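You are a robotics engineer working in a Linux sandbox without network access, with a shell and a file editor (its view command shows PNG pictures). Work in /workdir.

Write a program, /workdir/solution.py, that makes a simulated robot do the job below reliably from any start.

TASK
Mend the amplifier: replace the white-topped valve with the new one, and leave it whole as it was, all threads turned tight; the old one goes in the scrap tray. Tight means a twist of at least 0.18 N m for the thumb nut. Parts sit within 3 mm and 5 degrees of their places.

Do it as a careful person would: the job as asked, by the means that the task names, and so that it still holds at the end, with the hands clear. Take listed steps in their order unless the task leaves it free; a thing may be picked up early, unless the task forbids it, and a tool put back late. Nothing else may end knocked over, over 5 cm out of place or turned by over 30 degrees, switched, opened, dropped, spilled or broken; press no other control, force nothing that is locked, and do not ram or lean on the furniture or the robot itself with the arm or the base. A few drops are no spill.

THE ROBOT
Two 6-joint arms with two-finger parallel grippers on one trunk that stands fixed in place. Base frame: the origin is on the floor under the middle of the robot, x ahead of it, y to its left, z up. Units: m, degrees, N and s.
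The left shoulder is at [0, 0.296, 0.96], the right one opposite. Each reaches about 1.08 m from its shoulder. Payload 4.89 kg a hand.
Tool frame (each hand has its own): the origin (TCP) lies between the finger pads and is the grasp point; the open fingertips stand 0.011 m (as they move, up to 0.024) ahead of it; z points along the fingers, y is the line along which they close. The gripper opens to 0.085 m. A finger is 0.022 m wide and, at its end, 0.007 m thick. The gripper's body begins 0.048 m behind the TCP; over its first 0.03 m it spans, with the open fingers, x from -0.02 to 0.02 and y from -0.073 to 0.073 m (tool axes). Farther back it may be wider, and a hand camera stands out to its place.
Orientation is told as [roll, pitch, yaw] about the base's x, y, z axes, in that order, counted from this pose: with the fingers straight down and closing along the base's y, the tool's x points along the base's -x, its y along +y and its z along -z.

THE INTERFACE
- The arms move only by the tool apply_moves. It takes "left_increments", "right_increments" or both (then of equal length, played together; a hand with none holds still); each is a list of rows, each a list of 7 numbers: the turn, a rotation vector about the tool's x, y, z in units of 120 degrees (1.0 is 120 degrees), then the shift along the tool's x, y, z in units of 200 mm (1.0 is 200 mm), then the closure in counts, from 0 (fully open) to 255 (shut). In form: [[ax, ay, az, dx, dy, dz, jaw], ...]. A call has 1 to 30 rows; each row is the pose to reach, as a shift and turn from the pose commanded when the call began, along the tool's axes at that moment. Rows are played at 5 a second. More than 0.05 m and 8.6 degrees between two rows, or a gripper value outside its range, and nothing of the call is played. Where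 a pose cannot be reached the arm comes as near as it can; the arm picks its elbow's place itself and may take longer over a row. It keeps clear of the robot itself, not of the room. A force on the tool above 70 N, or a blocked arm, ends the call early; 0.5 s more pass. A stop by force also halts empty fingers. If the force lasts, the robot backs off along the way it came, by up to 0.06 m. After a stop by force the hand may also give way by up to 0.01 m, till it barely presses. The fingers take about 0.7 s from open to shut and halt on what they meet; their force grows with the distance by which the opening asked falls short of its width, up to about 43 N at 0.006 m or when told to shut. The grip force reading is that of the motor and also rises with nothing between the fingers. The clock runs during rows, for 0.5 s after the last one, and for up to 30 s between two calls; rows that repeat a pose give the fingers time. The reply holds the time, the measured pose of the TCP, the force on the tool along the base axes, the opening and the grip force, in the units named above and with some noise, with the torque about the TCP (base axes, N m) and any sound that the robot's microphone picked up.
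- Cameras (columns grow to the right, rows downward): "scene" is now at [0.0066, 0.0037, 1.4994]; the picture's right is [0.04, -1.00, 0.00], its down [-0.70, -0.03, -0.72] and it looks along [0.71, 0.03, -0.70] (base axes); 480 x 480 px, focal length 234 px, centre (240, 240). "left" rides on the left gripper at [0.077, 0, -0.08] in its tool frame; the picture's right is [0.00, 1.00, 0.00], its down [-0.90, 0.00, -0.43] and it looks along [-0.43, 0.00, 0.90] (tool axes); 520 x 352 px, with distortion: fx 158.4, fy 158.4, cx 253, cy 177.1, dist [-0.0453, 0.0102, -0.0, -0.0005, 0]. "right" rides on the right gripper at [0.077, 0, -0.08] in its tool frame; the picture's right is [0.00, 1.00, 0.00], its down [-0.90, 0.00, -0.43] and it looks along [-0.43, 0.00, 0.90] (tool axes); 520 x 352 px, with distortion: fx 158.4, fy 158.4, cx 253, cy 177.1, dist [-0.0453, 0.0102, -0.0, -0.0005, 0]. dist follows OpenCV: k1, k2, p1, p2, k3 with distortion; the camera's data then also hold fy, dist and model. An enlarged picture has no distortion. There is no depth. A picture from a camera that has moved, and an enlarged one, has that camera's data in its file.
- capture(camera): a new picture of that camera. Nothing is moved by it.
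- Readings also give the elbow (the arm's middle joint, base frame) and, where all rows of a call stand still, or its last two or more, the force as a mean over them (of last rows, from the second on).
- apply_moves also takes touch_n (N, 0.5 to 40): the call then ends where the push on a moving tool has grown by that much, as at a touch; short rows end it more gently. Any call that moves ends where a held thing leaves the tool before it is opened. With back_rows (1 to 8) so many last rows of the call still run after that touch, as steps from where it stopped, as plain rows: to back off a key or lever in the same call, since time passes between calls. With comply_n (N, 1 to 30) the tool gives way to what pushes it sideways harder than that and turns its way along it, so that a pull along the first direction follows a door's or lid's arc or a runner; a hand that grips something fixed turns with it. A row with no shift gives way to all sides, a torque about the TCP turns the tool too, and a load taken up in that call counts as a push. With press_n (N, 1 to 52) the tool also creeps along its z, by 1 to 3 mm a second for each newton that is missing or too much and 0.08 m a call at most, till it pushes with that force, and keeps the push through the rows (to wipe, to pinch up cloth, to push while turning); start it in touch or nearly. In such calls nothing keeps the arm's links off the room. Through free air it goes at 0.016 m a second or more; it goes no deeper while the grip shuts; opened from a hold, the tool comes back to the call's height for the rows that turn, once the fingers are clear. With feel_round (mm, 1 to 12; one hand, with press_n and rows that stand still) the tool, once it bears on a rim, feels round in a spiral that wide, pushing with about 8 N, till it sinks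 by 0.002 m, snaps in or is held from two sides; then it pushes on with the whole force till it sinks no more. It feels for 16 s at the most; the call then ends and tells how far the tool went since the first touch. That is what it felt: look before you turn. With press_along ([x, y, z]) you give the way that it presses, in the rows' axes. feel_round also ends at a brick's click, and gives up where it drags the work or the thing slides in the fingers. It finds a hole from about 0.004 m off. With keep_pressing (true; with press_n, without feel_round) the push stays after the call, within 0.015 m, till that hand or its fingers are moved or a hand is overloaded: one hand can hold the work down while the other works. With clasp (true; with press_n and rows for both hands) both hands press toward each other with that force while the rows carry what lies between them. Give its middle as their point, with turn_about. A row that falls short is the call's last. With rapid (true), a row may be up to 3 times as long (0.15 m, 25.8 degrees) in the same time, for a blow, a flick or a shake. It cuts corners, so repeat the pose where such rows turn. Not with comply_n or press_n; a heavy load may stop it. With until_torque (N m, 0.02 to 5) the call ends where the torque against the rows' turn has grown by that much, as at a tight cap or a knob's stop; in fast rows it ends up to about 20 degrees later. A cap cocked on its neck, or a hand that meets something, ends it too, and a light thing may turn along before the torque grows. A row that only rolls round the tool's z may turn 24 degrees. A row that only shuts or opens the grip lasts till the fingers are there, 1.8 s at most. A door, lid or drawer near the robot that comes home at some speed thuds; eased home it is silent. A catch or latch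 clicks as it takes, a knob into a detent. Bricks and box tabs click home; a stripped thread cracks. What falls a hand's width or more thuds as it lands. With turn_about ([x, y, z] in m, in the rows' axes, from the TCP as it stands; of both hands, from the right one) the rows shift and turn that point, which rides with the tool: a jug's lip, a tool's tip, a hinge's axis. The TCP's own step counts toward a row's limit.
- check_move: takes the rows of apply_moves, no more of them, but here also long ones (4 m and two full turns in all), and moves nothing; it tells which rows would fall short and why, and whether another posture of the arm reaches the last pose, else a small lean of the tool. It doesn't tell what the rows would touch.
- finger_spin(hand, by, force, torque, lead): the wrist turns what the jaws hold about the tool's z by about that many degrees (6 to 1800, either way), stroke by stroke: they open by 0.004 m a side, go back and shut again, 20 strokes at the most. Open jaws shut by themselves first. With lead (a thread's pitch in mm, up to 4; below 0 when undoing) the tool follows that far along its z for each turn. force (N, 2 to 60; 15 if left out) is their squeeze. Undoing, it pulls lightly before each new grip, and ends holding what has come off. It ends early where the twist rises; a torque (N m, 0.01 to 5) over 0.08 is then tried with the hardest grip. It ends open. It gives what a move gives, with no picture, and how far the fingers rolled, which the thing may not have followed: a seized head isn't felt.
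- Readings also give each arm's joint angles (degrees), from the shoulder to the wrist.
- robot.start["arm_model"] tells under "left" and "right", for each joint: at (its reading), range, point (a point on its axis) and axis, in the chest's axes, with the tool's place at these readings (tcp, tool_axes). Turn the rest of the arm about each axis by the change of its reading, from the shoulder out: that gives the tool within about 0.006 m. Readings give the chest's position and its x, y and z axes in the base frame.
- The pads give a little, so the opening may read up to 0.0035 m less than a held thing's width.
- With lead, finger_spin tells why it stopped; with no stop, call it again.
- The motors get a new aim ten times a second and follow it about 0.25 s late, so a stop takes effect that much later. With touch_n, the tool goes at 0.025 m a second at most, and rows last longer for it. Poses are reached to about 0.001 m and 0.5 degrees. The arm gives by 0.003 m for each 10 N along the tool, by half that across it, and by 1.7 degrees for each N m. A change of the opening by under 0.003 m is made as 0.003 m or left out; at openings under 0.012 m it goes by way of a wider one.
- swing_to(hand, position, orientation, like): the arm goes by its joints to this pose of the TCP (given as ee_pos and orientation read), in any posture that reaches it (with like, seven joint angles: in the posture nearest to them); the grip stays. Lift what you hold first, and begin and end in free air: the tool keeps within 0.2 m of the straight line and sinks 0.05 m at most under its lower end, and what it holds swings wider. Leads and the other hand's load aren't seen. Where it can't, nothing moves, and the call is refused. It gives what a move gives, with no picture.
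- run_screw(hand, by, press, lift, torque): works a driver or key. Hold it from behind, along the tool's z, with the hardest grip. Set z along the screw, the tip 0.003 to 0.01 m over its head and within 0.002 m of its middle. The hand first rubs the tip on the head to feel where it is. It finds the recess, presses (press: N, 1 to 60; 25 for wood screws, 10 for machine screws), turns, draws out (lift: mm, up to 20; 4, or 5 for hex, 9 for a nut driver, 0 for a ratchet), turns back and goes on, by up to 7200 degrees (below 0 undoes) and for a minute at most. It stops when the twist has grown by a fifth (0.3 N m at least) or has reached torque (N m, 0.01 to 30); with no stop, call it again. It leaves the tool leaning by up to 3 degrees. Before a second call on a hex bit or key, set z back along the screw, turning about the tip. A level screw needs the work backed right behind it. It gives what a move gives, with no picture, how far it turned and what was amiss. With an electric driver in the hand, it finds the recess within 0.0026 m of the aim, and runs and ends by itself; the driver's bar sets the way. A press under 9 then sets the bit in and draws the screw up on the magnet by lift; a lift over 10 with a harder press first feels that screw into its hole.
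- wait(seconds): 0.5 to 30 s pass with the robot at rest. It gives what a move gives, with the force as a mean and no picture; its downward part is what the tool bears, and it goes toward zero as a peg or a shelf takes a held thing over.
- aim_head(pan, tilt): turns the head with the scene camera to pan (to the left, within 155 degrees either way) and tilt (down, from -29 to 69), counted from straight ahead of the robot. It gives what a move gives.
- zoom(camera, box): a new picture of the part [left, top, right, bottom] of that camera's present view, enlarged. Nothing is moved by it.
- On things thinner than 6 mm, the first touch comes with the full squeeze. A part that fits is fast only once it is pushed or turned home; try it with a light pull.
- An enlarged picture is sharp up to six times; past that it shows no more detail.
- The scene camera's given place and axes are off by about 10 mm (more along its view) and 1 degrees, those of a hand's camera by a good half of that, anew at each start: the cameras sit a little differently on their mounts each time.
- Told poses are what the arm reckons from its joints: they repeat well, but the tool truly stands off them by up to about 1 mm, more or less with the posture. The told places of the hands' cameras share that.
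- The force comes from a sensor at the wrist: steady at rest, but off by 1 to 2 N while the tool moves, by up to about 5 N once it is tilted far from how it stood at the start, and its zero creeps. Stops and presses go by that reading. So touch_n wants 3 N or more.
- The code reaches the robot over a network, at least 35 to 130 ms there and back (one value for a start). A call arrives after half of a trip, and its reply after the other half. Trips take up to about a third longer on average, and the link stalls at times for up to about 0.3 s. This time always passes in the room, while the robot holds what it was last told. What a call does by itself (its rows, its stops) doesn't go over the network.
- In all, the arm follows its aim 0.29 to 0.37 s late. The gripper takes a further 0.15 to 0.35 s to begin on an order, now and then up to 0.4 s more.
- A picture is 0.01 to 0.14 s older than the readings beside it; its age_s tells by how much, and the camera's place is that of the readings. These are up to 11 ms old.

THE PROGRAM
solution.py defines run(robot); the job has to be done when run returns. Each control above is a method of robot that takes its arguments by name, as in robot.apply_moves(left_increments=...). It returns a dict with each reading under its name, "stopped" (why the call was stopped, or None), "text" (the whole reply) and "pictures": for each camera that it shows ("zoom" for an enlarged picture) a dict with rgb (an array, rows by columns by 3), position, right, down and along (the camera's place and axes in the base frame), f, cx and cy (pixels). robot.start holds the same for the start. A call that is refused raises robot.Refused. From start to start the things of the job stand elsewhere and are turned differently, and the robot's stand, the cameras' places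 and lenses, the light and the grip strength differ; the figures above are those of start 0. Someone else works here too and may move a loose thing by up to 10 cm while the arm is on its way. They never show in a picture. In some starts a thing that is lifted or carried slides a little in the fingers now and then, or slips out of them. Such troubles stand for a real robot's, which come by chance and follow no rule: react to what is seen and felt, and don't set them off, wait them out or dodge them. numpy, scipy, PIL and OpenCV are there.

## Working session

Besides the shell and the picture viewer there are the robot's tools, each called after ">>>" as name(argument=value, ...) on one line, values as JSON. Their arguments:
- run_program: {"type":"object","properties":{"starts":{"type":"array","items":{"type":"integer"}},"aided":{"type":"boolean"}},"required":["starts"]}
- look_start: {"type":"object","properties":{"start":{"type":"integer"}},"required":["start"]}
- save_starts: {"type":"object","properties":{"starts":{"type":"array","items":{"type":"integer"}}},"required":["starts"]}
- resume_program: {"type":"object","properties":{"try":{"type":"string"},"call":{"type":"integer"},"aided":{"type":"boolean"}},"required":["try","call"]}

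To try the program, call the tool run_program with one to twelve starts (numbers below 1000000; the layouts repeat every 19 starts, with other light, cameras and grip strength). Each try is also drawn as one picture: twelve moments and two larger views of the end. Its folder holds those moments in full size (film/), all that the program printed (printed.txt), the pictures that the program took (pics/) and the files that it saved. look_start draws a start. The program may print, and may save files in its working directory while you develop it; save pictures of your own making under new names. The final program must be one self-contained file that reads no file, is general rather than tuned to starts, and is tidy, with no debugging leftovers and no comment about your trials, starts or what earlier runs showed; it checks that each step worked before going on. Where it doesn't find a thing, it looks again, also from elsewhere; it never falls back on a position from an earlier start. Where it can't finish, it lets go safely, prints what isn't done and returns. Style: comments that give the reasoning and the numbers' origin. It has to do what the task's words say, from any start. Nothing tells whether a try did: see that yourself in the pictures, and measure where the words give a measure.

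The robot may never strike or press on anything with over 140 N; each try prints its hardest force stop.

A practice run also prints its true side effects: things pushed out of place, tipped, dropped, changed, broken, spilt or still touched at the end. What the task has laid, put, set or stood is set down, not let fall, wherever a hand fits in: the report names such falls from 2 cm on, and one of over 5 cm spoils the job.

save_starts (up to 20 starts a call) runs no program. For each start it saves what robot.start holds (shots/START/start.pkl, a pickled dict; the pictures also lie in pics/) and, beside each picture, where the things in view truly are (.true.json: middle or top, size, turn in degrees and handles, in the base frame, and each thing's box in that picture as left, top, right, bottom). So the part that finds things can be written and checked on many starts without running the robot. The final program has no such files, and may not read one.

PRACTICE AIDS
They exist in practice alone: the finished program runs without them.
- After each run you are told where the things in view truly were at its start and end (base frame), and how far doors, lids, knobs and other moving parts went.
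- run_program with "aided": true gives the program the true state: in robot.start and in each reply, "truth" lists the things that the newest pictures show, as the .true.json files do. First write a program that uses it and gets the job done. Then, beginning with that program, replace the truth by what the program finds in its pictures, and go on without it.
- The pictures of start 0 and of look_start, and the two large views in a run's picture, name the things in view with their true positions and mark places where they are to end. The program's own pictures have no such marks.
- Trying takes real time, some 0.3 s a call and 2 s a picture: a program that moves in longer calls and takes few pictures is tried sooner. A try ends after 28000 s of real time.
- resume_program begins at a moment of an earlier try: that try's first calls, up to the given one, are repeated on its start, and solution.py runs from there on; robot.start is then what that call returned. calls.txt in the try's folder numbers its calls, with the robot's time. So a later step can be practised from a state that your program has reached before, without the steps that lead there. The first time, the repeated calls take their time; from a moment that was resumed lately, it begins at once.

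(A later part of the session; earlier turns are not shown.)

```bash
cd /workdir && ls && wc -l src/*.py && cat src/a_base.py src/b_shapes.py src/c_things.py
```

```text
aided1.py
build.py
dev.py
dump.py
ed.py
ex1.py
ex2.py
ex3.py
ex4.py
ex5.py
ex6.py
ex7.py
ex8.py
ex9.py
exa.py
exb.py
inj.py
lib0.py
lib1.py
mock.py
mont.py
off.py
ortho.py
p1.py
pics
reach.py
runs
shots
show.py
solution.py
src
start0
summ.py
t1.py
t2.py
v
   80 src/a_base.py
  149 src/b_shapes.py
  124 src/c_things.py
  270 src/d_vision.py
  238 src/e_arms.py
  850 src/f_job.py
 1711 total
from collections import namedtuple
from contextlib import suppress
from copy import copy

import cv2
import numpy as np
from scipy.spatial.transform import Rotation

MM = 0.001
UP = np.array([0.0, 0.0, 1.0])
SURE = 0.4                                  # match score: true poses reach 0.5 to 0.9, chance ones about 0.3
FITS = 0.55                                 # share of edges that fit: 0.7 to 0.9 if true, 0.45 by chance
TOOL_DOWN = np.diag([-1.0, 1.0, -1.0])      # tool axes at orientation [0, 0, 0]


# ---------------------------------------------------------------- geometry

def turn(vector):
    """Rotation matrix of a rotation vector (radians)."""
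    return cv2.Rodrigues(np.asarray(vector, float))[0]


def turn_of(matrix):
    """Rotation vector (radians) of a rotation matrix."""
    return Rotation.from_matrix(matrix).as_rotvec()


def heading(yaw):
    return np.array([np.cos(np.radians(yaw)), np.sin(np.radians(yaw)), 0.0])


def bearing(vector):
    return np.degrees(np.arctan2(vector[1], vector[0]))


def wrap(angle, period=360):
    return (angle + period / 2) % period - period / 2


def span(a, b):
    """Distance between two points as seen from above."""
    return float(np.hypot(a[0] - b[0], a[1] - b[1]))


class Frame:
    """A rigid pose: axes R (as columns) and origin p."""

    def __init__(self, R, p):
        self.R, self.p = np.array(R, float), np.array(p, float)

    @staticmethod
    def standing(p, yaw):
        return Frame(turn(UP * np.radians(yaw)), p)

    def __call__(self, points):
        return np.asarray(points) @ self.R.T + self.p

    def __matmul__(self, other):
        return Frame(self.R @ other.R, self(other.p))

    @property
    def inverse(self):
        return Frame(self.R.T, -self.R.T @ self.p)

    @property
    def yaw(self):
        return bearing(self.R[:, 0])

    @property
    def tilt(self):
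        return np.degrees(np.arccos(np.clip(self.R[2, 2], -1, 1)))

    def moved(self, shift=(0, 0, 0), rotation=(0, 0, 0)):
        """Shifted and turned about its own origin, both told in base axes."""
        return Frame(turn(rotation) @ self.R, self.p + shift)


def tipped(angle, point):
    """The pose that tips a thing forward (degrees, about y) and brings its point to the origin."""
    return Frame(turn((0, np.radians(angle), 0)), (0, 0, 0)) @ Frame(np.eye(3), -point)


# ---------------------------------------------------------------- shapes

class Shape:
    """What a thing looks like: solids (to hide what is behind them), edges
    and coloured surface points.  It is described in mm and kept in m."""

    def __init__(self, pitch, grain=4, period=360):
        self.pitch = pitch                  # spacing of the edge points, mm
        self.grain = grain * MM             # the coarsest step with which a search still finds it
        self.period = period                # it looks the same when turned by this much (0: round)
        self.sure = SURE                    # the match score from which it counts as seen
        self.solids = []                    # (low corner, high corner, is an upright cylinder)
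        self.rods = np.zeros((0, 4))        # points on cylinders' axes, with the radius
        self.lines = np.zeros((0, 6))       # edge points, with the tangent
        self.spots = np.zeros((0, 6))       # surface points, with the colour

    def edge(self, *corners):
        for a, b in zip(corners, corners[1:]):
            a, b = np.array(a, float), np.array(b, float)
            length = np.linalg.norm(b - a)
            n = max(1, round(length / self.pitch))
            points = a + (np.arange(n)[:, None] + 0.5) / n * (b - a)
            self.lines = np.r_[self.lines, np.c_[points * MM, np.tile((b - a) / length, (n, 1))]]
        return self

    def ring(self, centre, radius, start=0, end=360, axes=((1, 0, 0), (0, 1, 0))):
        n = max(round((end - start) / 30), round(np.radians(end - start) * radius / self.pitch))
        u, v = np.array(axes, float)
        a = np.radians(start + (end - start) * (np.arange(n)[:, None] + 0.5) / n)
        points = centre + radius * (u * np.cos(a) + v * np.sin(a))
        self.lines = np.r_[self.lines, np.c_[points * MM, v * np.cos(a) - u * np.sin(a)]]
        return self

    def outline(self, x0, x1, y0, y1, z, corner=0):
        """A level rectangle, without its rounded corners."""
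        for x in (x0, x1):
            self.edge((x, y0 + corner, z), (x, y1 - corner, z))
        for y in (y0, y1):
            self.edge((x0 + corner, y, z), (x1 - corner, y, z))
        return self

    def block(self, x0, x1, y0, y1, z0, z1, edges=True):
        self.solids.append((np.array([x0, y0, z0]) * MM, np.array([x1, y1, z1]) * MM, False))
        if edges:
            self.outline(x0, x1, y0, y1, z0, 2).outline(x0, x1, y0, y1, z1, 2)
            for x in (x0, x1):
                for y in (y0, y1):
                    self.edge((x, y, z0), (x, y, z1))
        return self

    def rod(self, x, y, radius, z0, z1, edges=True):
        """An upright cylinder; its two outlines depend on where it is seen from."""
        lo, hi = np.array([x - radius, y - radius, z0]), np.array([x + radius, y + radius, z1])
        self.solids.append((lo * MM, hi * MM, True))
        if edges:
            n = max(2, round((z1 - z0) / self.pitch))
            heights = z0 + (z1 - z0) * (np.arange(n) + 0.5) / n
            self.rods = np.r_[self.rods, np.array([[x, y, z, radius] for z in heights]) * MM]
        return self

    def paint(self, colour, xs, ys, zs):
        points = np.stack(np.meshgrid(xs, ys, zs), -1).reshape(-1, 3)
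        self.spots = np.r_[self.spots, np.c_[points * MM, np.tile(colour, (len(points), 1))]]
        return self

    def paint_round(self, colour, x, y, radius, zs, n=12):
        for a in np.arange(n) * 2 * np.pi / n:
            self.paint(colour, [x + radius * np.cos(a)], [y + radius * np.sin(a)], zs)
        return self

    def add(self, other, offset=(0, 0, 0)):
        offset = np.array(offset) * MM
        self.solids += [(lo + offset, hi + offset, rounded) for lo, hi, rounded in other.solids]
        for name in ("rods", "lines", "spots"):
            rows = getattr(other, name)
            setattr(self, name, np.r_[getattr(self, name), np.c_[rows[:, :3] + offset, rows[:, 3:]]])
        return self

    def plain(self):
        """Without colours: for a thing in the hand's shade, before an unknown background."""
        self.spots = self.spots[:0]
        return self

    @property
    def bounds(self):
        return np.min([s[0] for s in self.solids], 0), np.max([s[1] for s in self.solids], 0)

    @property
    def middle(self):
        return np.mean(self.bounds, 0)

    @property
    def radius(self):
        return np.linalg.norm(np.subtract(*self.bounds)) / 2

    def resting(self, point, yaw, roll=0, pitch=0):
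        """The pose, turned by these degrees, with the middle over a point and the lowest corner level with it."""
        axes = Rotation.from_euler("yxz", (roll, pitch, yaw), degrees=True).as_matrix()
        rise = np.abs(axes[2]) @ (self.bounds[1] - self.middle)
        return Frame(axes, point + rise * UP - axes @ self.middle)

    def distance(self, points):
        """How far the nearest of the points stays from the solids (each taken as a box)."""
        return min(np.linalg.norm(np.maximum(np.maximum(lo - points, points - hi), 0), axis=1).min()
                   for lo, hi, _ in self.solids)

    def edges(self, eye):
        """Points and tangents of all edges, for an eye given in the shape's frame."""
        parts, axis, radius = [self.lines], self.rods[:, :3], self.rods[:, 3:]
        dx, dy = (eye - axis).T[:2]
        half = np.arccos(np.minimum(radius[:, 0] / np.hypot(dx, dy), 1))
        for a in (np.arctan2(dy, dx) - half, np.arctan2(dy, dx) + half):
            points = axis + radius * np.c_[np.cos(a), np.sin(a), 0 * a]
            parts.append(np.c_[points, np.tile(UP, (len(a), 1))][half > 0.8])    # none when seen end on
        rows = np.vstack(parts)
        return rows[:, :3], rows[:, 3:]

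    def hides(self, eye, points):
        """Which points lie behind a solid.  The solids are taken 0.3 mm small,
        so that they do not hide their own surface."""
        lo, hi, rounded = (np.array(column) for column in zip(*self.solids))
        lo, hi, rays = lo + 0.3 * MM - eye, hi - 0.3 * MM - eye, (points - eye + 1e-12).T
        enter, leave = 0, 1
        for k in range(3):
            a, b = lo[:, k:k + 1] / rays[k], hi[:, k:k + 1] / rays[k]
            enter, leave = np.maximum(enter, np.minimum(a, b)), np.minimum(leave, np.maximum(a, b))
        axis, radius = (lo + hi)[rounded, :2] / 2, (hi - lo)[rounded, :1] / 2
        a, b = rays[0] ** 2 + rays[1] ** 2, axis @ rays[:2]
        root = np.sqrt(np.maximum(b * b - a * ((axis ** 2).sum(1, keepdims=True) - radius ** 2), 0))
        enter[rounded], leave[rounded] = np.maximum(enter[rounded], (b - root) / a), np.minimum(leave[rounded], (b + root) / a)
        return (enter < leave).any(0)


def fingertip(gap):
    """How far the fingertips stand ahead of the TCP at an opening (found by touch)."""
    return float(np.interp(gap, [0.026, 0.035, 0.058, 0.085], [0.0247, 0.0241, 0.020, 0.0117]))


def gripper_shape(gap):
    """The pads, links and body, a little oversize: what the hand hides from its camera."""
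    shape, half, tip = Shape(10), gap / 2 / MM, fingertip(gap) / MM
    for side in (-1, 1):
        for inner, outer, x, z0, z1 in ((half - 0.5, half + 11, 13, tip - 45, tip + 2),
                                        (half + 5, half + 19, 13, tip - 45, tip - 12),
                                        (half + 3, 80, 21, -90, tip - 30)):
            shape.block(-x, x, *sorted((side * inner, side * outer)), z0, z1, edges=False)
    return shape.block(-40, 40, -50, 50, -120, -55, edges=False)


# ---------------------------------------------------------------- the things
# Sizes were measured on calibrated pictures.  Every shape has its origin in the middle of
# its foot, x away from the person who faces it and z up.  Colours are as a lamp lights them.

WOOD, CREAM, GREY, BLACK = (205, 160, 100), (205, 195, 160), (62, 62, 60), (35, 33, 30)
PANEL, RED, BRASS, KNURL = (90, 38, 22), (140, 32, 30), (225, 180, 60), (150, 100, 15)
YELLOW, WHITE = (190, 150, 20), (190, 180, 165)
FACING_FRONT = ((0, 1, 0), (0, 0, 1))       # the plane of a ring on a front wall

CHASSIS_TOP, POST_TOP = 0.055, 0.152        # over the bench
CAGE_WIDTH, CAGE_LENGTH, CAGE_HEIGHT = 0.056, 0.156, 0.086
BAR_PITCH, BAR_WIDTH, BARS_MIDDLE = 0.01433, 0.003, 0.036      # the grids in its long walls
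NUT_WIDTH, KNURL_HEIGHT = 0.026, 0.010
KNURL_MIDDLE = np.array([0, 0, 0.009])     # over the foot of the nut's collar
GLASS_WIDTH, VALVE_HEIGHT, PIN_LENGTH = 0.030, 0.092, 0.014
SOCKET_Y = 0.043                            # the sockets lie this far left and right of the post
HOLDER_TOP, TRAY_FLOOR = 0.022, 0.004


def nut_shape(ground=None):
    """A knurled disc on a narrower collar."""
    shape = Shape(2, grain=4, period=0).rod(0, 0, 13, 4, 14).rod(0, 0, 7, 0, 4)
    for z, radius in ((14, 13), (14, 3.2), (4, 13), (4, 7), (0, 7), (0, 3.2)):
        shape.ring((0, 0, z), radius)
    shape.paint_round(BRASS, 0, 0, 8, [14]).paint_round(KNURL, 0, 0, 13, [7, 11])
    return shape.paint_round(ground, 0, 0, 22, [0], 20) if ground else shape


def cage_shape(ground=None):
    shape = Shape(4, grain=8, period=180).block(-28, 28, -78, 78, 0, 86, edges=False).outline(-28, 28, -78, 78, 86, 4)
    for y in (-57, -43, -29, 29, 43, 57):   # the slots in the top
        shape.edge((-14, y - 4, 86), (14, y - 4, 86)).edge((-14, y + 4, 86), (14, y + 4, 86))
        shape.ring((14, y, 86), 4, -60, 60).ring((-14, y, 86), 4, 120, 240)
    for side in (-1, 1):
        shape.edge((28 * side, -76, 0), (28 * side, 76, 0)).edge((-26, 78 * side, 0), (26, 78 * side, 0))
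        shape.edge((28 * side, -78, 2), (28 * side, -78, 84)).edge((28 * side, 78, 2), (28 * side, 78, 84))
        shape.paint(GREY, [23 * side], np.linspace(-70, 70, 8), [86]).paint(GREY, [0], [18 * side, 70 * side], [86])
        shape.paint(BLACK, [28 * side], np.linspace(-70, 70, 8), [4, 74])
        shape.paint(BLACK, [-15, 15], [78 * side], [15, 45, 75])
        if ground:
            shape.paint(ground, [42 * side, 85 * side], np.linspace(-80, 80, 7), [0])
            shape.paint(ground, [-25, 0, 25], [92 * side, 110 * side], [0])
    return shape


def fallen_cage_shape(grids=False):
    """The grids tell its top from its rim when it lies on its side, but are too fine for a coarse search."""
    shape = cage_shape().plain()
    shape.period, shape.sure = 360, 0.3     # many of its edges are dark on dark
    for x in (-28, 28) * grids:
        shape.edge((x, -76, 10), (x, 76, 10)).edge((x, -76, 62), (x, 76, 62))
        for y in (np.arange(10) - 4.5) * BAR_PITCH / MM:
            shape.edge((x, y - 1.5, 10), (x, y - 1.5, 62)).edge((x, y + 1.5, 10), (x, y + 1.5, 62))
    return shape


def valve_base():
    """Base, key dot and the lower mica disc; heights count from the pins' tips."""
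    shape = Shape(2, grain=4).rod(0, 0, 16, 14.5, 36).ring((0, 0, 14.5), 16).ring((0, 0, 36), 16)
    shape.ring((-16.3, 0, 26), 3, axes=FACING_FRONT).paint(YELLOW, [-16.2], [-1, 1], [25, 27])
    shape.paint_round(BLACK, 0, 0, 16, [18, 33], 16)
    return shape.rod(0, 0, 13, 36, 88, edges=False).ring((0, 0, 41), 13.2)


def valve_shape(cap=BLACK):
    shape = valve_base().rod(0, 0, 15, 74, 82).paint_round(cap, 0, 0, 15, [79], 16)
    for y in (-6, 6):                       # the two fat pins are in front, under the dot
        shape.rod(-5.5, y, 2, 3, 14).ring((-5.5, y, 2), 1.9, 200, 340, FACING_FRONT)
    return shape.paint_round(BLACK, 0, 0, 13, [50, 60])


def holder_shape():
    shape = Shape(4, grain=4).block(-30, 30, -30, 30, 0, 22)
    return shape.paint_round(WOOD, 0, 0, 25, [22], 20).paint_round(WOOD, 0, 0, 50, [0], 12)


def tray_shape():
    shape = Shape(5, grain=10, period=180).outline(-67.5, 67.5, -50, 50, 30, 6).outline(-66, 66, -49, 49, 1, 8)
    shape.block(-66, 66, -49, 49, 0, 4, edges=False).paint(RED, np.linspace(-50, 50, 6), [-33, -11, 11, 33], [4])
    for side in (-1, 1):
        shape.block(*sorted((64.5 * side, 67.5 * side)), -50, 50, 0, 30, edges=False)
        shape.block(-67.5, 67.5, *sorted((47 * side, 50 * side)), 0, 30, edges=False)
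        shape.paint(RED, np.linspace(-55, 55, 6), [47 * side, 50 * side], [18]).paint(RED, [64.5 * side], [-30, 0, 30], [18])
        shape.paint(WOOD, np.linspace(-60, 60, 7), [66 * side], [0]).paint(WOOD, [84 * side], [-40, -13, 13, 40], [0])
    return shape


def chassis_shape():
    """The amplifier without valves, cage and nut; its origin lies under the post."""
    shape = Shape(5, grain=10).block(-40, 95, -124, 124, 8, 55, edges=False)
    shape.outline(-39.6, 94.4, -123.8, 123.8, 53.5, 6)
    shape.edge((-40.3, -116, 50.5), (-40.3, 116, 50.5)).edge((-40.3, -116, 12), (-40.3, 116, 12))
    shape.block(62.5, 84, 40, 110, 55, 104.5).block(62.5, 84, -110, -59, 55, 94.5)      # transformers
    shape.rod(73.5, -5, 13, 55, 99.5).ring((73.5, -5, 99.5), 13)                        # capacitor
    shape.rod(0, 0, 4, 55, 140).rod(0, 0, 3, 140, 152, edges=False)                     # post
    for y in (-20, 35):
        shape.block(-54, -40, y - 10, y + 10, 18, 38, edges=False)                      # knobs
    sockets = Shape(2.5)
    for y in (-43, 43):
        sockets.ring((0, y, 55.2), 18.5).ring((-21.2, y, 55), 2.4)
        for side in (-1, 1):
            sockets.ring((-5.5, y + 6 * side, 55.2), 2.7).ring((6, y + 5.6 * side, 55.2), 2.2)
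    shape.paint(CREAM, [-25, 0, 25, 48], [-112, -95, 95, 112], [55]).paint(CREAM, [-34], np.linspace(-70, 70, 6), [55])
    shape.paint(PANEL, [-40], [-110, -60, -45, 5, 60, 75, 110], [20, 33]).paint(GREY, [73], [55, 75, 95], [104.5])
    shape.paint(WOOD, [-75], np.linspace(-110, 110, 8), [0]).paint(WOOD, [-30, 10, 50], [-145, 145], [0])
    return shape.add(sockets)


def amplifier_shape(valves=(-1, 1), cage=False, nut=False):
    shape = chassis_shape()
    for side in valves:
        shape.add(valve_base(), (0, side * SOCKET_Y / MM, (CHASSIS_TOP - PIN_LENGTH) / MM))
    if cage:
        shape.add(cage_shape(), (0, 0, CHASSIS_TOP / MM))
    if nut:
        shape.add(nut_shape(), (0, 0, (CHASSIS_TOP + CAGE_HEIGHT) / MM))
    return shape


def spare_shape():
    """The new valve as it stands in its holder."""
    return holder_shape().add(valve_shape(), (0, 0, (HOLDER_TOP - PIN_LENGTH) / MM))
```

```bash
cd /workdir && cat src/d_vision.py
```

```text
# ---------------------------------------------------------------- vision

Fit = namedtuple("Fit", "pose quality support")
Match = namedtuple("Match", "score pose")


def tones(rgb):
    """Brightness and two colour contrasts, as logarithms: another light or colour
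    cast then only adds a constant.  Shade upsets the first, so it weighs less."""
    r, g, b = np.moveaxis(np.log(np.asarray(rgb, np.float32) + 20), -1, 0)
    return np.stack([(r + g + b) / 3, 2.5 * (r - g), 2.5 * (g - b)], -1)


def sample(image, pixels, outside=cv2.BORDER_REPLICATE):
    return cv2.remap(image, np.ascontiguousarray(pixels, np.float32), None, cv2.INTER_LINEAR, borderMode=outside)


class View:
    """An undistorted picture, its camera, and what stands in front of that camera."""

    def __init__(self, picture, mount, screens=()):
        self.rgb = np.asarray(picture["rgb"], np.float32)
        self.f, self.centre = picture["f"], np.array([picture["cx"], picture["cy"]]) - 0.5
        axes = np.array([picture["right"], picture["down"], picture["along"]]).T
        self.told = Frame(Rotation.from_matrix(axes).as_matrix(), picture["position"])
        self.mount = mount                  # the camera's own error: shift and turn, shared by its views
        self.screens = list(screens)        # (shape, pose) of things that may be in the way
        self.size = np.array(self.rgb.shape[1::-1])
        self.smooth = cv2.GaussianBlur(self.rgb, (0, 0), 1.0)
        self.maps = {}

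    @property
    def camera(self):
        return self.told @ Frame(turn(self.mount[3:]), self.mount[:3])

    def pixels(self, local):
        return self.centre + self.f * local[..., :2] / np.maximum(local[..., 2:], 1e-3)

    def project(self, points):
        return self.pixels(self.camera.inverse(points))

    def within(self, pixels):
        return ((pixels > 3) & (pixels < self.size - 4)).all(-1)

    def unscreened(self, points):
        eye, clear = self.camera.p, np.ones(len(points), bool)
        for shape, pose in self.screens:
            clear &= ~shape.hides(pose.inverse(eye), pose.inverse(points))
        return clear

    def shows(self, points):
        return self.within(self.project(points)) & self.unscreened(points)

    def colours(self, points):
        return sample(self.smooth, self.project(points)[None])[0]

    def brass(self):
        """How much each pixel looks like brass (0 to 1): its yellow exceeds its red by 0.8 or
        more, where wood's does by 0.55 at most.  The gleaming stripes of a knurl are filled in."""
        _, red, yellow = np.moveaxis(tones(self.smooth), -1, 0)
        mask = np.clip((yellow - red - 0.65) / 0.25, 0, 1) * (red < 0.57 * yellow)     # redder is orange paint
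        return cv2.morphologyEx(mask, cv2.MORPH_CLOSE, cv2.getStructuringElement(cv2.MORPH_ELLIPSE, (11, 11)))

    def only_brass(self):
        """The same view with brass light and all else dark."""
        view = copy(self)
        view.rgb = view.smooth = np.repeat(60 + 120 * self.brass()[..., None], 3, -1)
        view.maps = {}
        return view

    def votes_for_brass(self, points):
        """1 where a point shows next to brass, -0.5 where it does not, 0 where it is hidden."""
        pixels = np.clip(self.project(points), 0, self.size - 1).astype(int)
        near = cv2.dilate(self.brass(), np.ones((5, 5), np.uint8))
        return self.shows(points) * (1.5 * near[pixels[:, 1], pixels[:, 0]] - 0.5)

    def facing_edges(self, shape, pose, most=None):
        """The edge points that the shape does not itself hide, with their normals in the picture."""
        eye = pose.inverse(self.camera.p)
        points, tangents = shape.edges(eye)
        if most:
            points, tangents = (rows[::1 + len(rows) // most] for rows in (points, tangents))
        keep = ~shape.hides(eye, points)
        points, tangents = pose(points[keep]), tangents[keep] @ pose.R.T
        along = self.project(points + 1e-4 * tangents) - self.project(points)
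        along /= np.linalg.norm(along, axis=1, keepdims=True) + 1e-12
        return points, along[:, ::-1] * [1, -1]

    def facing_spots(self, shape, pose):
        """The surface points that would also be seen from 10 degrees aside: those on a
        wall that is seen edge on would fall on the background at the least error."""
        camera = pose.inverse @ self.camera
        aside = 0.18 * np.linalg.norm(camera.p - shape.middle) * camera.R.T[:2]
        return shape.spots[~np.any([shape.hides(camera.p + d, shape.spots[:, :3]) for d in (*aside, *-aside)], 0)]

    def features(self, blur):
        """Blurred tones, and the edges' direction as (cos, sin) of the doubled angle,
        near 1 in size for any clear edge."""
        blur = float(np.clip(np.round(2 * blur) / 2, 1, 8))
        if blur not in self.maps:
            tone = tones(cv2.GaussianBlur(self.rgb, (0, 0), blur))
            gy, gx = (2.5 * blur * g for g in np.gradient(tone, axis=(0, 1)))
            xx, yy, xy = (gx * gx).sum(-1), (gy * gy).sum(-1), (gx * gy).sum(-1)
            self.maps[blur] = tone, np.stack([xx - yy, 2 * xy], -1) / (xx + yy + 0.25 ** 2)[..., None]
        return self.maps[blur]

    def edge_offsets(self, points, normals, reach):
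        """For each model point: how many pixels along its normal the picture has an edge,
        and how sure that is (0 to 1).  All edges near by vote, the nearer and clearer more."""
        steps = np.arange(-np.ceil(2.5 * reach) - 2, np.ceil(2.5 * reach) + 3)
        grid = self.project(points)[:, None] + steps[:, None] * normals[:, None]
        sideways = (normals[:, ::-1] * [1.5, -1.5])[:, None]
        profile = sum(sample(self.smooth, grid + k * sideways) for k in (-1, 0, 1)) / 3
        slope = np.linalg.norm(profile[:, 2:] - profile[:, :-2], axis=-1) / 2
        before, here, after = slope[:, :-2], slope[:, 1:-1], slope[:, 2:]
        offsets = steps[2:-2] + np.clip((before - after) / (2 * (before - 2 * here + after) - 1e-6), -1, 1)
        contrast = here / (profile[:, 2:-2].mean(-1) + 30)
        clear = np.clip((contrast - 0.02) / 0.08, 0, 1) * ((here >= before) & (here > after))
        votes = clear * np.exp(-0.5 * (offsets / reach) ** 2)
        total = votes.sum(1)
        return (votes * offsets).sum(1) / (total + 1e-9), total / (total + 0.15)


def peaks(points, votes, apart, most=6):
    """The points with the most votes (over zero), best first and so far apart."""
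    points, votes, best = points.reshape(-1, 3), votes.ravel(), []
    while len(best) < most and votes.max() > 0:
        best.append(points[votes.argmax()])
        votes = votes * (np.linalg.norm(points - best[-1], axis=1) > apart)
    return best


def search(view, shape, poses, radius, step):
    """Slide the shape over a level square round each pose.  A place scores up to 1, half for
    edges that run the right way and half for colours that differ as the model's do."""
    ticks = np.arange(-round(radius / step), round(radius / step) + 1) * step
    shifts = np.stack(np.meshgrid(ticks, ticks, [0.0]), -1).reshape(-1, 3)
    camera, matches = view.camera, []
    slid = (shifts @ camera.R).astype(np.float32).T[:, :, None]

    def read(image, points, outside):
        x, y, z = camera.inverse(points).astype(np.float32).T[:, None] + slid
        scale = np.float32(view.f) / np.maximum(z, 1e-3)
        return cv2.remap(image, x * scale + float(view.centre[0]), y * scale + float(view.centre[1]),
                         cv2.INTER_LINEAR, borderMode=outside)

    for pose in poses:
        tone, direction = view.features(0.6 * step * view.f / np.linalg.norm(pose.p - camera.p))
        points, normals = view.facing_edges(shape, pose, most=300 if radius > 0.02 else None)
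        spots = view.facing_spots(shape, pose)
        if radius <= 0.02:                  # in a narrow search it is known what stays out of sight
            keep = view.shows(points)
            points, normals, spots = points[keep], normals[keep], spots[view.shows(pose(spots[:, :3]))]
        if len(points) < 15:
            continue
        doubled = np.c_[normals[:, 0] ** 2 - normals[:, 1] ** 2, 2 * normals.prod(1)].astype(np.float32)
        score = read(direction, points, cv2.BORDER_CONSTANT).reshape(len(shifts), -1) @ doubled.ravel() / len(points)
        model = tones(spots[:, 3:])
        if len(spots) >= 5 and model.std(0).sum() > 0.3:    # colours tell something only where they differ
            seen = read(tone, pose(spots[:, :3]), cv2.BORDER_REPLICATE)
            sums, model = np.ones(len(spots), np.float32) @ seen, (model - model.mean(0)).ravel()
            seen = seen.reshape(len(shifts), -1)
            spread = np.einsum("gn,gn->g", seen, seen) - (sums ** 2).sum(1) / len(spots)
            score = score / 2 + seen @ model / (spread + model @ model + 0.01)
        else:
            score -= 0.15                   # edges alone match better by chance
        matches.append(Match(float(score.max()), pose.moved(shifts[score.argmax()])))
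    return sorted(matches, key=lambda match: -match.score)


def judge(view, shape, pose):
    """The score of one pose."""
    return max([0.0] + [match.score for match in search(view, shape, [pose], 0, 0.001)])


def locate(view, shape, guess, radius, swing):
    """The best pose within radius (m) and swing (degrees about the upright) of a guess:
    a coarse search, a fine one round its best three places, and then the edge fit."""
    def swung(pose, limit, step):
        n = int(np.ceil(limit / step))
        return [pose.moved(rotation=UP * np.radians(k * limit / max(n, 1))) for k in range(-n, n + 1)]

    step, swing = shape.grain, min(swing, shape.period / 2)
    angle = np.degrees(1.5 * step / shape.radius)
    tiles = int(np.ceil(radius / 0.11))     # what a thing shows of itself changes little over 0.1 m
    ticks = (np.arange(tiles) - (tiles - 1) / 2) * 2 * radius / tiles
    centres = [guess.moved((x, y, 0)) for x in ticks for y in ticks if np.hypot(x, y) <= radius]
    coarse = search(view, shape, [p for c in centres for p in swung(c, swing, angle)], radius / tiles, step)
    leads = []
    for match in coarse:
        if len(leads) < 3 and all(span(match.pose.p, lead.p) > 3 * step for lead in leads):
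            leads.append(match.pose)
    results = [Match(0.0, guess)]
    for lead in leads:
        for match in search(view, shape, swung(lead, min(swing, angle), angle / 3), step, step / 4)[:1]:
            pose = fit([view], shape, match.pose, ((0.01, 0.01, 0.001), (0, 0, min(swing, 10)))).pose
            results.append(Match(judge(view, shape, pose), pose))
    return max(results, key=lambda match: match.score)


def resolve(views, shape, guesses, radius, floor, twin, masks=(), detailed=None):
    """The best fit of a thing that may lie any way, but not sunk into the floor (a height).
    Each guess is slid over each view (and over masks made from the views); those that score best,
    at one place in all, are fitted to all.  The twin turns it into a pose with the same outline."""
    def finish(pose):
        found = fit(views, detailed or shape, pose, (0.002, 5), reach=0.0008)
        sunk = found.pose(shape.middle)[2] < floor + (shape.bounds[1] - shape.middle).min() - 0.005
        return Fit(pose, 0.0, -np.inf) if sunk else found

    fits = [Fit(guesses[0], 0.0, -np.inf)]
    for pictures in filter(None, (views, masks)):
        leads = [[search(view, shape, [guess], radius, shape.grain / 2) for view in pictures] for guess in guesses]
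        leads = [[matches[0] for matches in lead] for lead in leads if all(lead)]
        leads.sort(key=lambda lead: span(lead[0].pose.p, lead[-1].pose.p) / (12 * shape.grain) - sum(m.score for m in lead))
        for lead in leads[:15]:
            starts = [match.pose for match in lead]
            pose = fit(pictures, shape, starts[0], (1.5 * shape.grain, 15), starts, reach=shape.grain / 2).pose
            fits += [finish(pose), finish(pose @ twin)]
    return max(fits, key=lambda found: found.support)


def fit(views, shape, pose, freedom, starts=None, calibrate=False, reach=0.002):
    """Lay the shape's edges on those of the pictures (Gauss-Newton with a narrowing window).

    freedom: how far the pose may be off, along (m) and about (degrees) the base axes.
    With calibrate the camera's place on its mount is found as well; each view then begins at
    its own pose in starts, and may stray by what the arm's reckoning does (0.4 mm, 0.15 deg).
    The quality is the share of the visible edge points that found a picture edge; the
    support is how many more did so than would by chance (45 %)."""
    def weights(shift, angle):
        return 1 / np.maximum(np.r_[np.broadcast_to(shift, 3), np.radians(np.broadcast_to(angle, 3))], 1e-7) ** 2

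    prior = np.r_[weights(*freedom), weights((0.004, 0.004, 0.008), 0.6) if calibrate else weights(0, 0),
                  np.tile(weights(0.0004, 0.15) if calibrate else weights(0, 0), len(views))]
    state, first, mount = np.zeros(len(prior)), pose, views[0].mount
    for k, window in enumerate(np.geomspace(reach, 0.0004, 10)):
        normal, right, found = np.diag(prior), -prior * state, []
        for i, view in enumerate(views):
            own = slice(12 + 6 * i, 18 + 6 * i)
            shown = pose.moved(state[own][:3], state[own][3:])
            measured_at = starts[i] if starts and k == 0 else shown
            points, normals = view.facing_edges(shape, measured_at)
            keep = view.shows(points)
            if keep.sum() < 8:
                continue
            points, normals, camera = points[keep], normals[keep], view.camera
            scale = view.f / np.linalg.norm(points.mean(0) - camera.p)
            offsets, sure = view.edge_offsets(points, normals, np.clip(window * scale, 1.2, 12))
            target = view.project(points) + offsets[:, None] * normals
            points = shown(measured_at.inverse(points))
            local = camera.inverse(points)
            misfit = ((target - view.pixels(local)) * normals).sum(1)
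            by_local = np.c_[normals, -(normals * local[:, :2]).sum(1) / local[:, 2]] * view.f / local[:, 2:]
            by_shift = by_local @ camera.R.T
            jacobian = np.zeros((len(points), len(prior)))
            jacobian[:, :6] = jacobian[:, own] = np.c_[by_shift, np.cross(points - pose.p, by_shift)]
            jacobian[:, 6:12] = -np.c_[by_local, np.cross(local, by_local)]
            weighted = jacobian.T * sure * min(1, 60 / len(points))    # neighbours share their errors
            normal, right = normal + weighted @ jacobian, right + weighted @ misfit
            found += sure.tolist()
        if not found:
            return Fit(first, 0.0, -np.inf)
        change = np.linalg.solve(normal, right)
        state += change
        pose = first.moved(state[:3], state[3:6])
        if calibrate:
            mount += change[6:12]
    return Fit(pose, float(np.mean(found)), sum(found) - 0.45 * len(found))
```

```bash
cd /workdir && cat src/e_arms.py
```

```text
# ---------------------------------------------------------------- the robot

class Trouble(Exception):
    """A step cannot be finished."""


class Slipped(Exception):
    """The thing that was held has left the fingers."""


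def tool_axes(orientation):
    return Rotation.from_euler("xyz", orientation, degrees=True).as_matrix() @ TOOL_DOWN


def orientation_of(tool):
    return Rotation.from_matrix(tool.R @ TOOL_DOWN).as_euler("xyz", degrees=True)


def hand_at(point, yaw, lean=0, ahead=0):
    """The tool pose that has the point so far ahead of the TCP.  With a lean the
    fingers point down and towards the heading yaw."""
    axes = tool_axes([0, -lean, yaw])
    return Frame(axes, point - ahead * axes[:, 2])


def drawn_back(tool, distance):
    return tool.moved(-distance * tool.R[:, 2])


def at_height(tool, z):
    return tool.moved(UP * (z - tool.p[2]))


class Rig:
    """The robot's controls with its latest readings, and the head camera."""

    def __init__(self, robot):
        self.robot, self.readings = robot, robot.start
        self.head_picture, self.head_mount = robot.start["pictures"]["scene"], np.zeros(6)
        self.left, self.right = Arm(self, "left"), Arm(self, "right")

    def call(self, name, **arguments):
        try:
            reply = getattr(self.robot, name)(**arguments)
        except self.robot.Refused as refusal:
            raise Trouble(f"{name} was refused: {refusal}") from refusal
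        if "left_ee_pos" in reply:
            self.readings = reply
        return reply

    def zoom(self, camera, whole, point, radius):
        """An enlarged picture of a ball round the point; whole tells the camera's present view."""
        local = np.array([whole["right"], whole["down"], whole["along"]]) @ (point - whole["position"])
        size, depth = np.array(whole["rgb"].shape[1::-1]), max(local[2], 0.03)
        centre = np.array([whole["cx"], whole["cy"]]) + whole["f"] * local[:2] / depth
        half = size / 2 * np.clip(2 * whole["f"] * radius / depth / size[1], 1 / 6, 1)    # sharp up to 6 times
        centre = np.clip(centre, half, size - half)
        box = [int(round(x)) for x in (*(centre - half), *(centre + half))]
        return self.call("zoom", camera=camera, box=box)["pictures"]["zoom"]

    def look(self, point, radius):
        return View(self.zoom("scene", self.head_picture, point, radius), self.head_mount)

    def face(self, point):
        way = point - self.head_picture["position"]
        tilt = np.degrees(np.arctan2(-way[2], np.hypot(*way[:2])))
        self.call("aim_head", pan=float(bearing(way)), tilt=float(np.clip(tilt, 0, 65)))
        self.head_picture = self.call("capture", camera="scene")["pictures"]["scene"]


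class Arm:
    """One arm with its gripper and camera.  Moves are checked on the arm's own model
    first, because a pose out of reach is not refused but silently missed."""

    MOVING = [0, 1, 3, 4, 5, 6]             # the third of the seven joint readings is a dummy

    def __init__(self, rig, side):
        self.rig, self.side = rig, side
        start, model = rig.readings, rig.readings["arm_model"][side]
        chest = Frame(np.array(start["chest axes"]).T, start["chest position"])
        self.first_joints, self.first_tool = np.radians(model["at"])[self.MOVING], self.tool
        self.limits = np.radians(np.array(model["range"])[self.MOVING] + [3, -3])
        self.limits[2, 0] = np.radians(22)  # a straighter elbow hardly moves the tool any more
        self.pivots = chest(np.array(model["point"])[self.MOVING])
        self.axes = np.array(model["axis"])[self.MOVING] @ chest.R.T
        self.axes /= np.linalg.norm(self.axes, axis=1, keepdims=True)
        self.picture, self.mount, self.calibrated = start["pictures"][side], np.zeros(6), False
        self.jaw, self.opening = 0.0, self.gap
        self.load = None                    # the width of what is held

    def reading(self, name):
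        return np.array(self.rig.readings[f"{self.side}_{name}"], float)

    @property
    def tool(self):
        return Frame(tool_axes(self.reading("orientation")), self.reading("ee_pos"))

    @property
    def joints(self):
        return np.radians(self.reading("joint angles"))[self.MOVING]

    @property
    def gap(self):
        return float(self.reading("finger_gap"))

    def look(self, point, radius, screens=()):
        moved = self.tool @ self.first_tool.inverse
        whole = dict(self.picture, position=moved(self.picture["position"]),
                     **{axis: moved.R @ self.picture[axis] for axis in ("right", "down", "along")})
        screens = [(gripper_shape(self.gap), self.tool), *screens]
        return View(self.rig.zoom(self.side, whole, point, radius), self.mount, screens)

    def solve(self, tool, joints, spare=0):
        """Joint angles for a tool pose, near the given ones and so many degrees off the limits; or None."""
        low, high = (self.limits + np.radians([spare, -spare])).T
        for _ in range(25):
            R, t, pivots, axes = np.eye(3), np.zeros(3), [], []
            for pivot, axis, angle in zip(self.pivots, self.axes, joints - self.first_joints):
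                pivots.append(R @ pivot + t)
                axes.append(R @ axis)
                step = turn(axis * angle)
                R, t = R @ step, t + R @ (pivot - step @ pivot)
            p = R @ self.first_tool.p + t
            error = np.r_[tool.p - p, 0.3 * turn_of(tool.R @ (R @ self.first_tool.R).T)]
            if np.abs(error).max() < 5e-4:
                return joints
            jacobian = np.c_[np.cross(axes, p - np.array(pivots)), 0.3 * np.array(axes)].T
            change = np.linalg.solve(jacobian.T @ jacobian + 1e-4 * np.eye(6), jacobian.T @ error)
            joints = np.clip(joints + change / max(1, np.abs(change).max() / 0.4), low, high)
        return None

    def plan(self, targets, step=0.04, angle=8, spare=0):
        """Tool poses, a row apart, in straight lines through the targets; None if out of reach.
        The yaw goes the long way round where the short one would overwind the wrist."""
        poses, joints = [self.tool], self.joints
        for target in targets:
            a = np.r_[poses[-1].p, orientation_of(poses[-1])]
            way = np.r_[target.p, orientation_of(target)] - a
            for way[5] in sorted(wrap(way[5]) + np.array([0, 360, -360]), key=abs):
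                n = int(max(1, np.ceil(np.linalg.norm(way[:3]) / step), np.ceil(np.abs(way[3:]).sum() / angle)))
                leg = [Frame(tool_axes(c[3:]), c[:3]) for c in a + way * np.arange(1, n + 1)[:, None] / n]
                reached = joints
                for pose in leg:
                    reached = None if reached is None else self.solve(pose, reached, spare)
                if reached is not None:
                    break
            else:
                return None
            poses, joints = poses + leg, reached
        return poses[1:]

    def reaches(self, *targets):
        """A quick check in long steps; 2 degrees are spared for the poses between them."""
        return self.plan(targets, 0.15, 25, spare=2) is not None

    def play(self, rows, **options):
        """Rows of (turn in degrees, shift in m) in tool axes.  True if the call was stopped."""
        rows = [[*(np.array(row[:3]) / 120).tolist(), *(np.array(row[3:]) / 0.2).tolist(), self.jaw] for row in rows]
        reply = self.rig.call("apply_moves", **{self.side + "_increments": rows}, **options)
        if self.load and (not self.holds(self.load) or "left the tool" in str(reply["stopped"])):
            self.load = None
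            raise Slipped
        return bool(reply["stopped"])

    def go(self, *targets, step=0.04, **options):
        """Move through the targets.  True if a touch (touch_n) ended the move.  Rows count from the
        commanded pose, which a load may have parted from the true one: a miss is made up once."""
        for targets in (targets, targets[-1:]):
            poses = self.plan(targets, step)
            if poses is None:
                raise Trouble(f"the {self.side} arm does not reach {np.round(targets[-1].p, 2)}")
            while poses:
                back, rows = self.tool.inverse, []
                while poses and len(rows) < 30 and (not rows or np.linalg.norm(rows[-1][:3]) < 168):
                    pose = back @ poses.pop(0)
                    rows.append([*np.degrees(turn_of(pose.R)), *pose.p])
                if self.play(rows, **options):
                    if "touch_n" in options:
                        return True
                    raise Trouble(f"the {self.side} arm was stopped: {self.rig.readings['stopped']}")
            miss = np.linalg.norm(self.tool.p - targets[-1].p)
            if miss < 0.004:
                return False
            if abs(self.reading("ft_force")).max() > 10:
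                break
        raise Trouble(f"the {self.side} arm fell short of {np.round(targets[-1].p, 2)}")

    def settle(self, target):
        """Poses are met to about 1 mm.  A small move takes out most of that; it asks
        for only 60 % of the miss, because the joints' play adds the rest."""
        miss = target.p - self.tool.p
        if np.linalg.norm(miss) > 0.0006:
            self.go(Frame(target.R, self.tool.p + 0.6 * miss), step=0.01)

    def lift(self, height, step=0.01, **options):
        return self.go(self.tool.moved(UP * height), step=step, **options)

    def feel_down(self, depth):
        """Lower until something bears the hand or its load.  False if nothing did."""
        return self.lift(-depth, step=0.002, touch_n=3.5)

    def press_down(self, force, rows=10, **options):
        """Push for so many rows, then take the push off again: the arm gives 0.3 mm for each newton."""
        down = self.tool.R.T @ -UP
        self.play([[0] * 6] * rows, press_n=force, press_along=down.tolist(), **options)
        self.play([[0, 0, 0, *(-0.0003 * force * down)]])

    def open(self, gap):
        self.load = None
        if abs(gap - self.gap) > 0.002 or self.reading("gripper_force") > 5:
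            self.jaw = float(np.clip((0.0853 - gap) / 0.000336, 0, 255))    # 0.336 mm a count
            self.play([[0] * 6])

    def close_on(self, width):
        """Ask for 9 mm less than the width, which gives the full grip force.  True if it is held."""
        self.opening = self.gap
        self.open(width - 0.009)
        self.load = width if self.holds(width) else None
        return bool(self.load)

    def release(self):
        """Open as far as the fingers were when they closed: that much room is known to be there."""
        self.open(self.opening)

    def holds(self, width):
        return -0.0045 < self.gap - width < 0.003    # the pads give by up to 3.5 mm

    def roll(self, angle, advance=0, step=23.5, **options):
        """Turn about the tool's z (positive does a thread up) while advancing along it."""
        n = int(np.ceil(abs(angle) / step + 1e-6))
        return self.play([[0, 0, angle * k / n, 0, 0, advance * k / n] for k in range(1, n + 1)], **options)

    def wind(self, wrist):
        """Roll until the last joint stands at this angle, counted like roll."""
        sense = np.sign(self.axes[5] @ self.first_tool.R[:, 2])
        self.roll(wrist - sense * np.degrees(self.joints[5]))
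```

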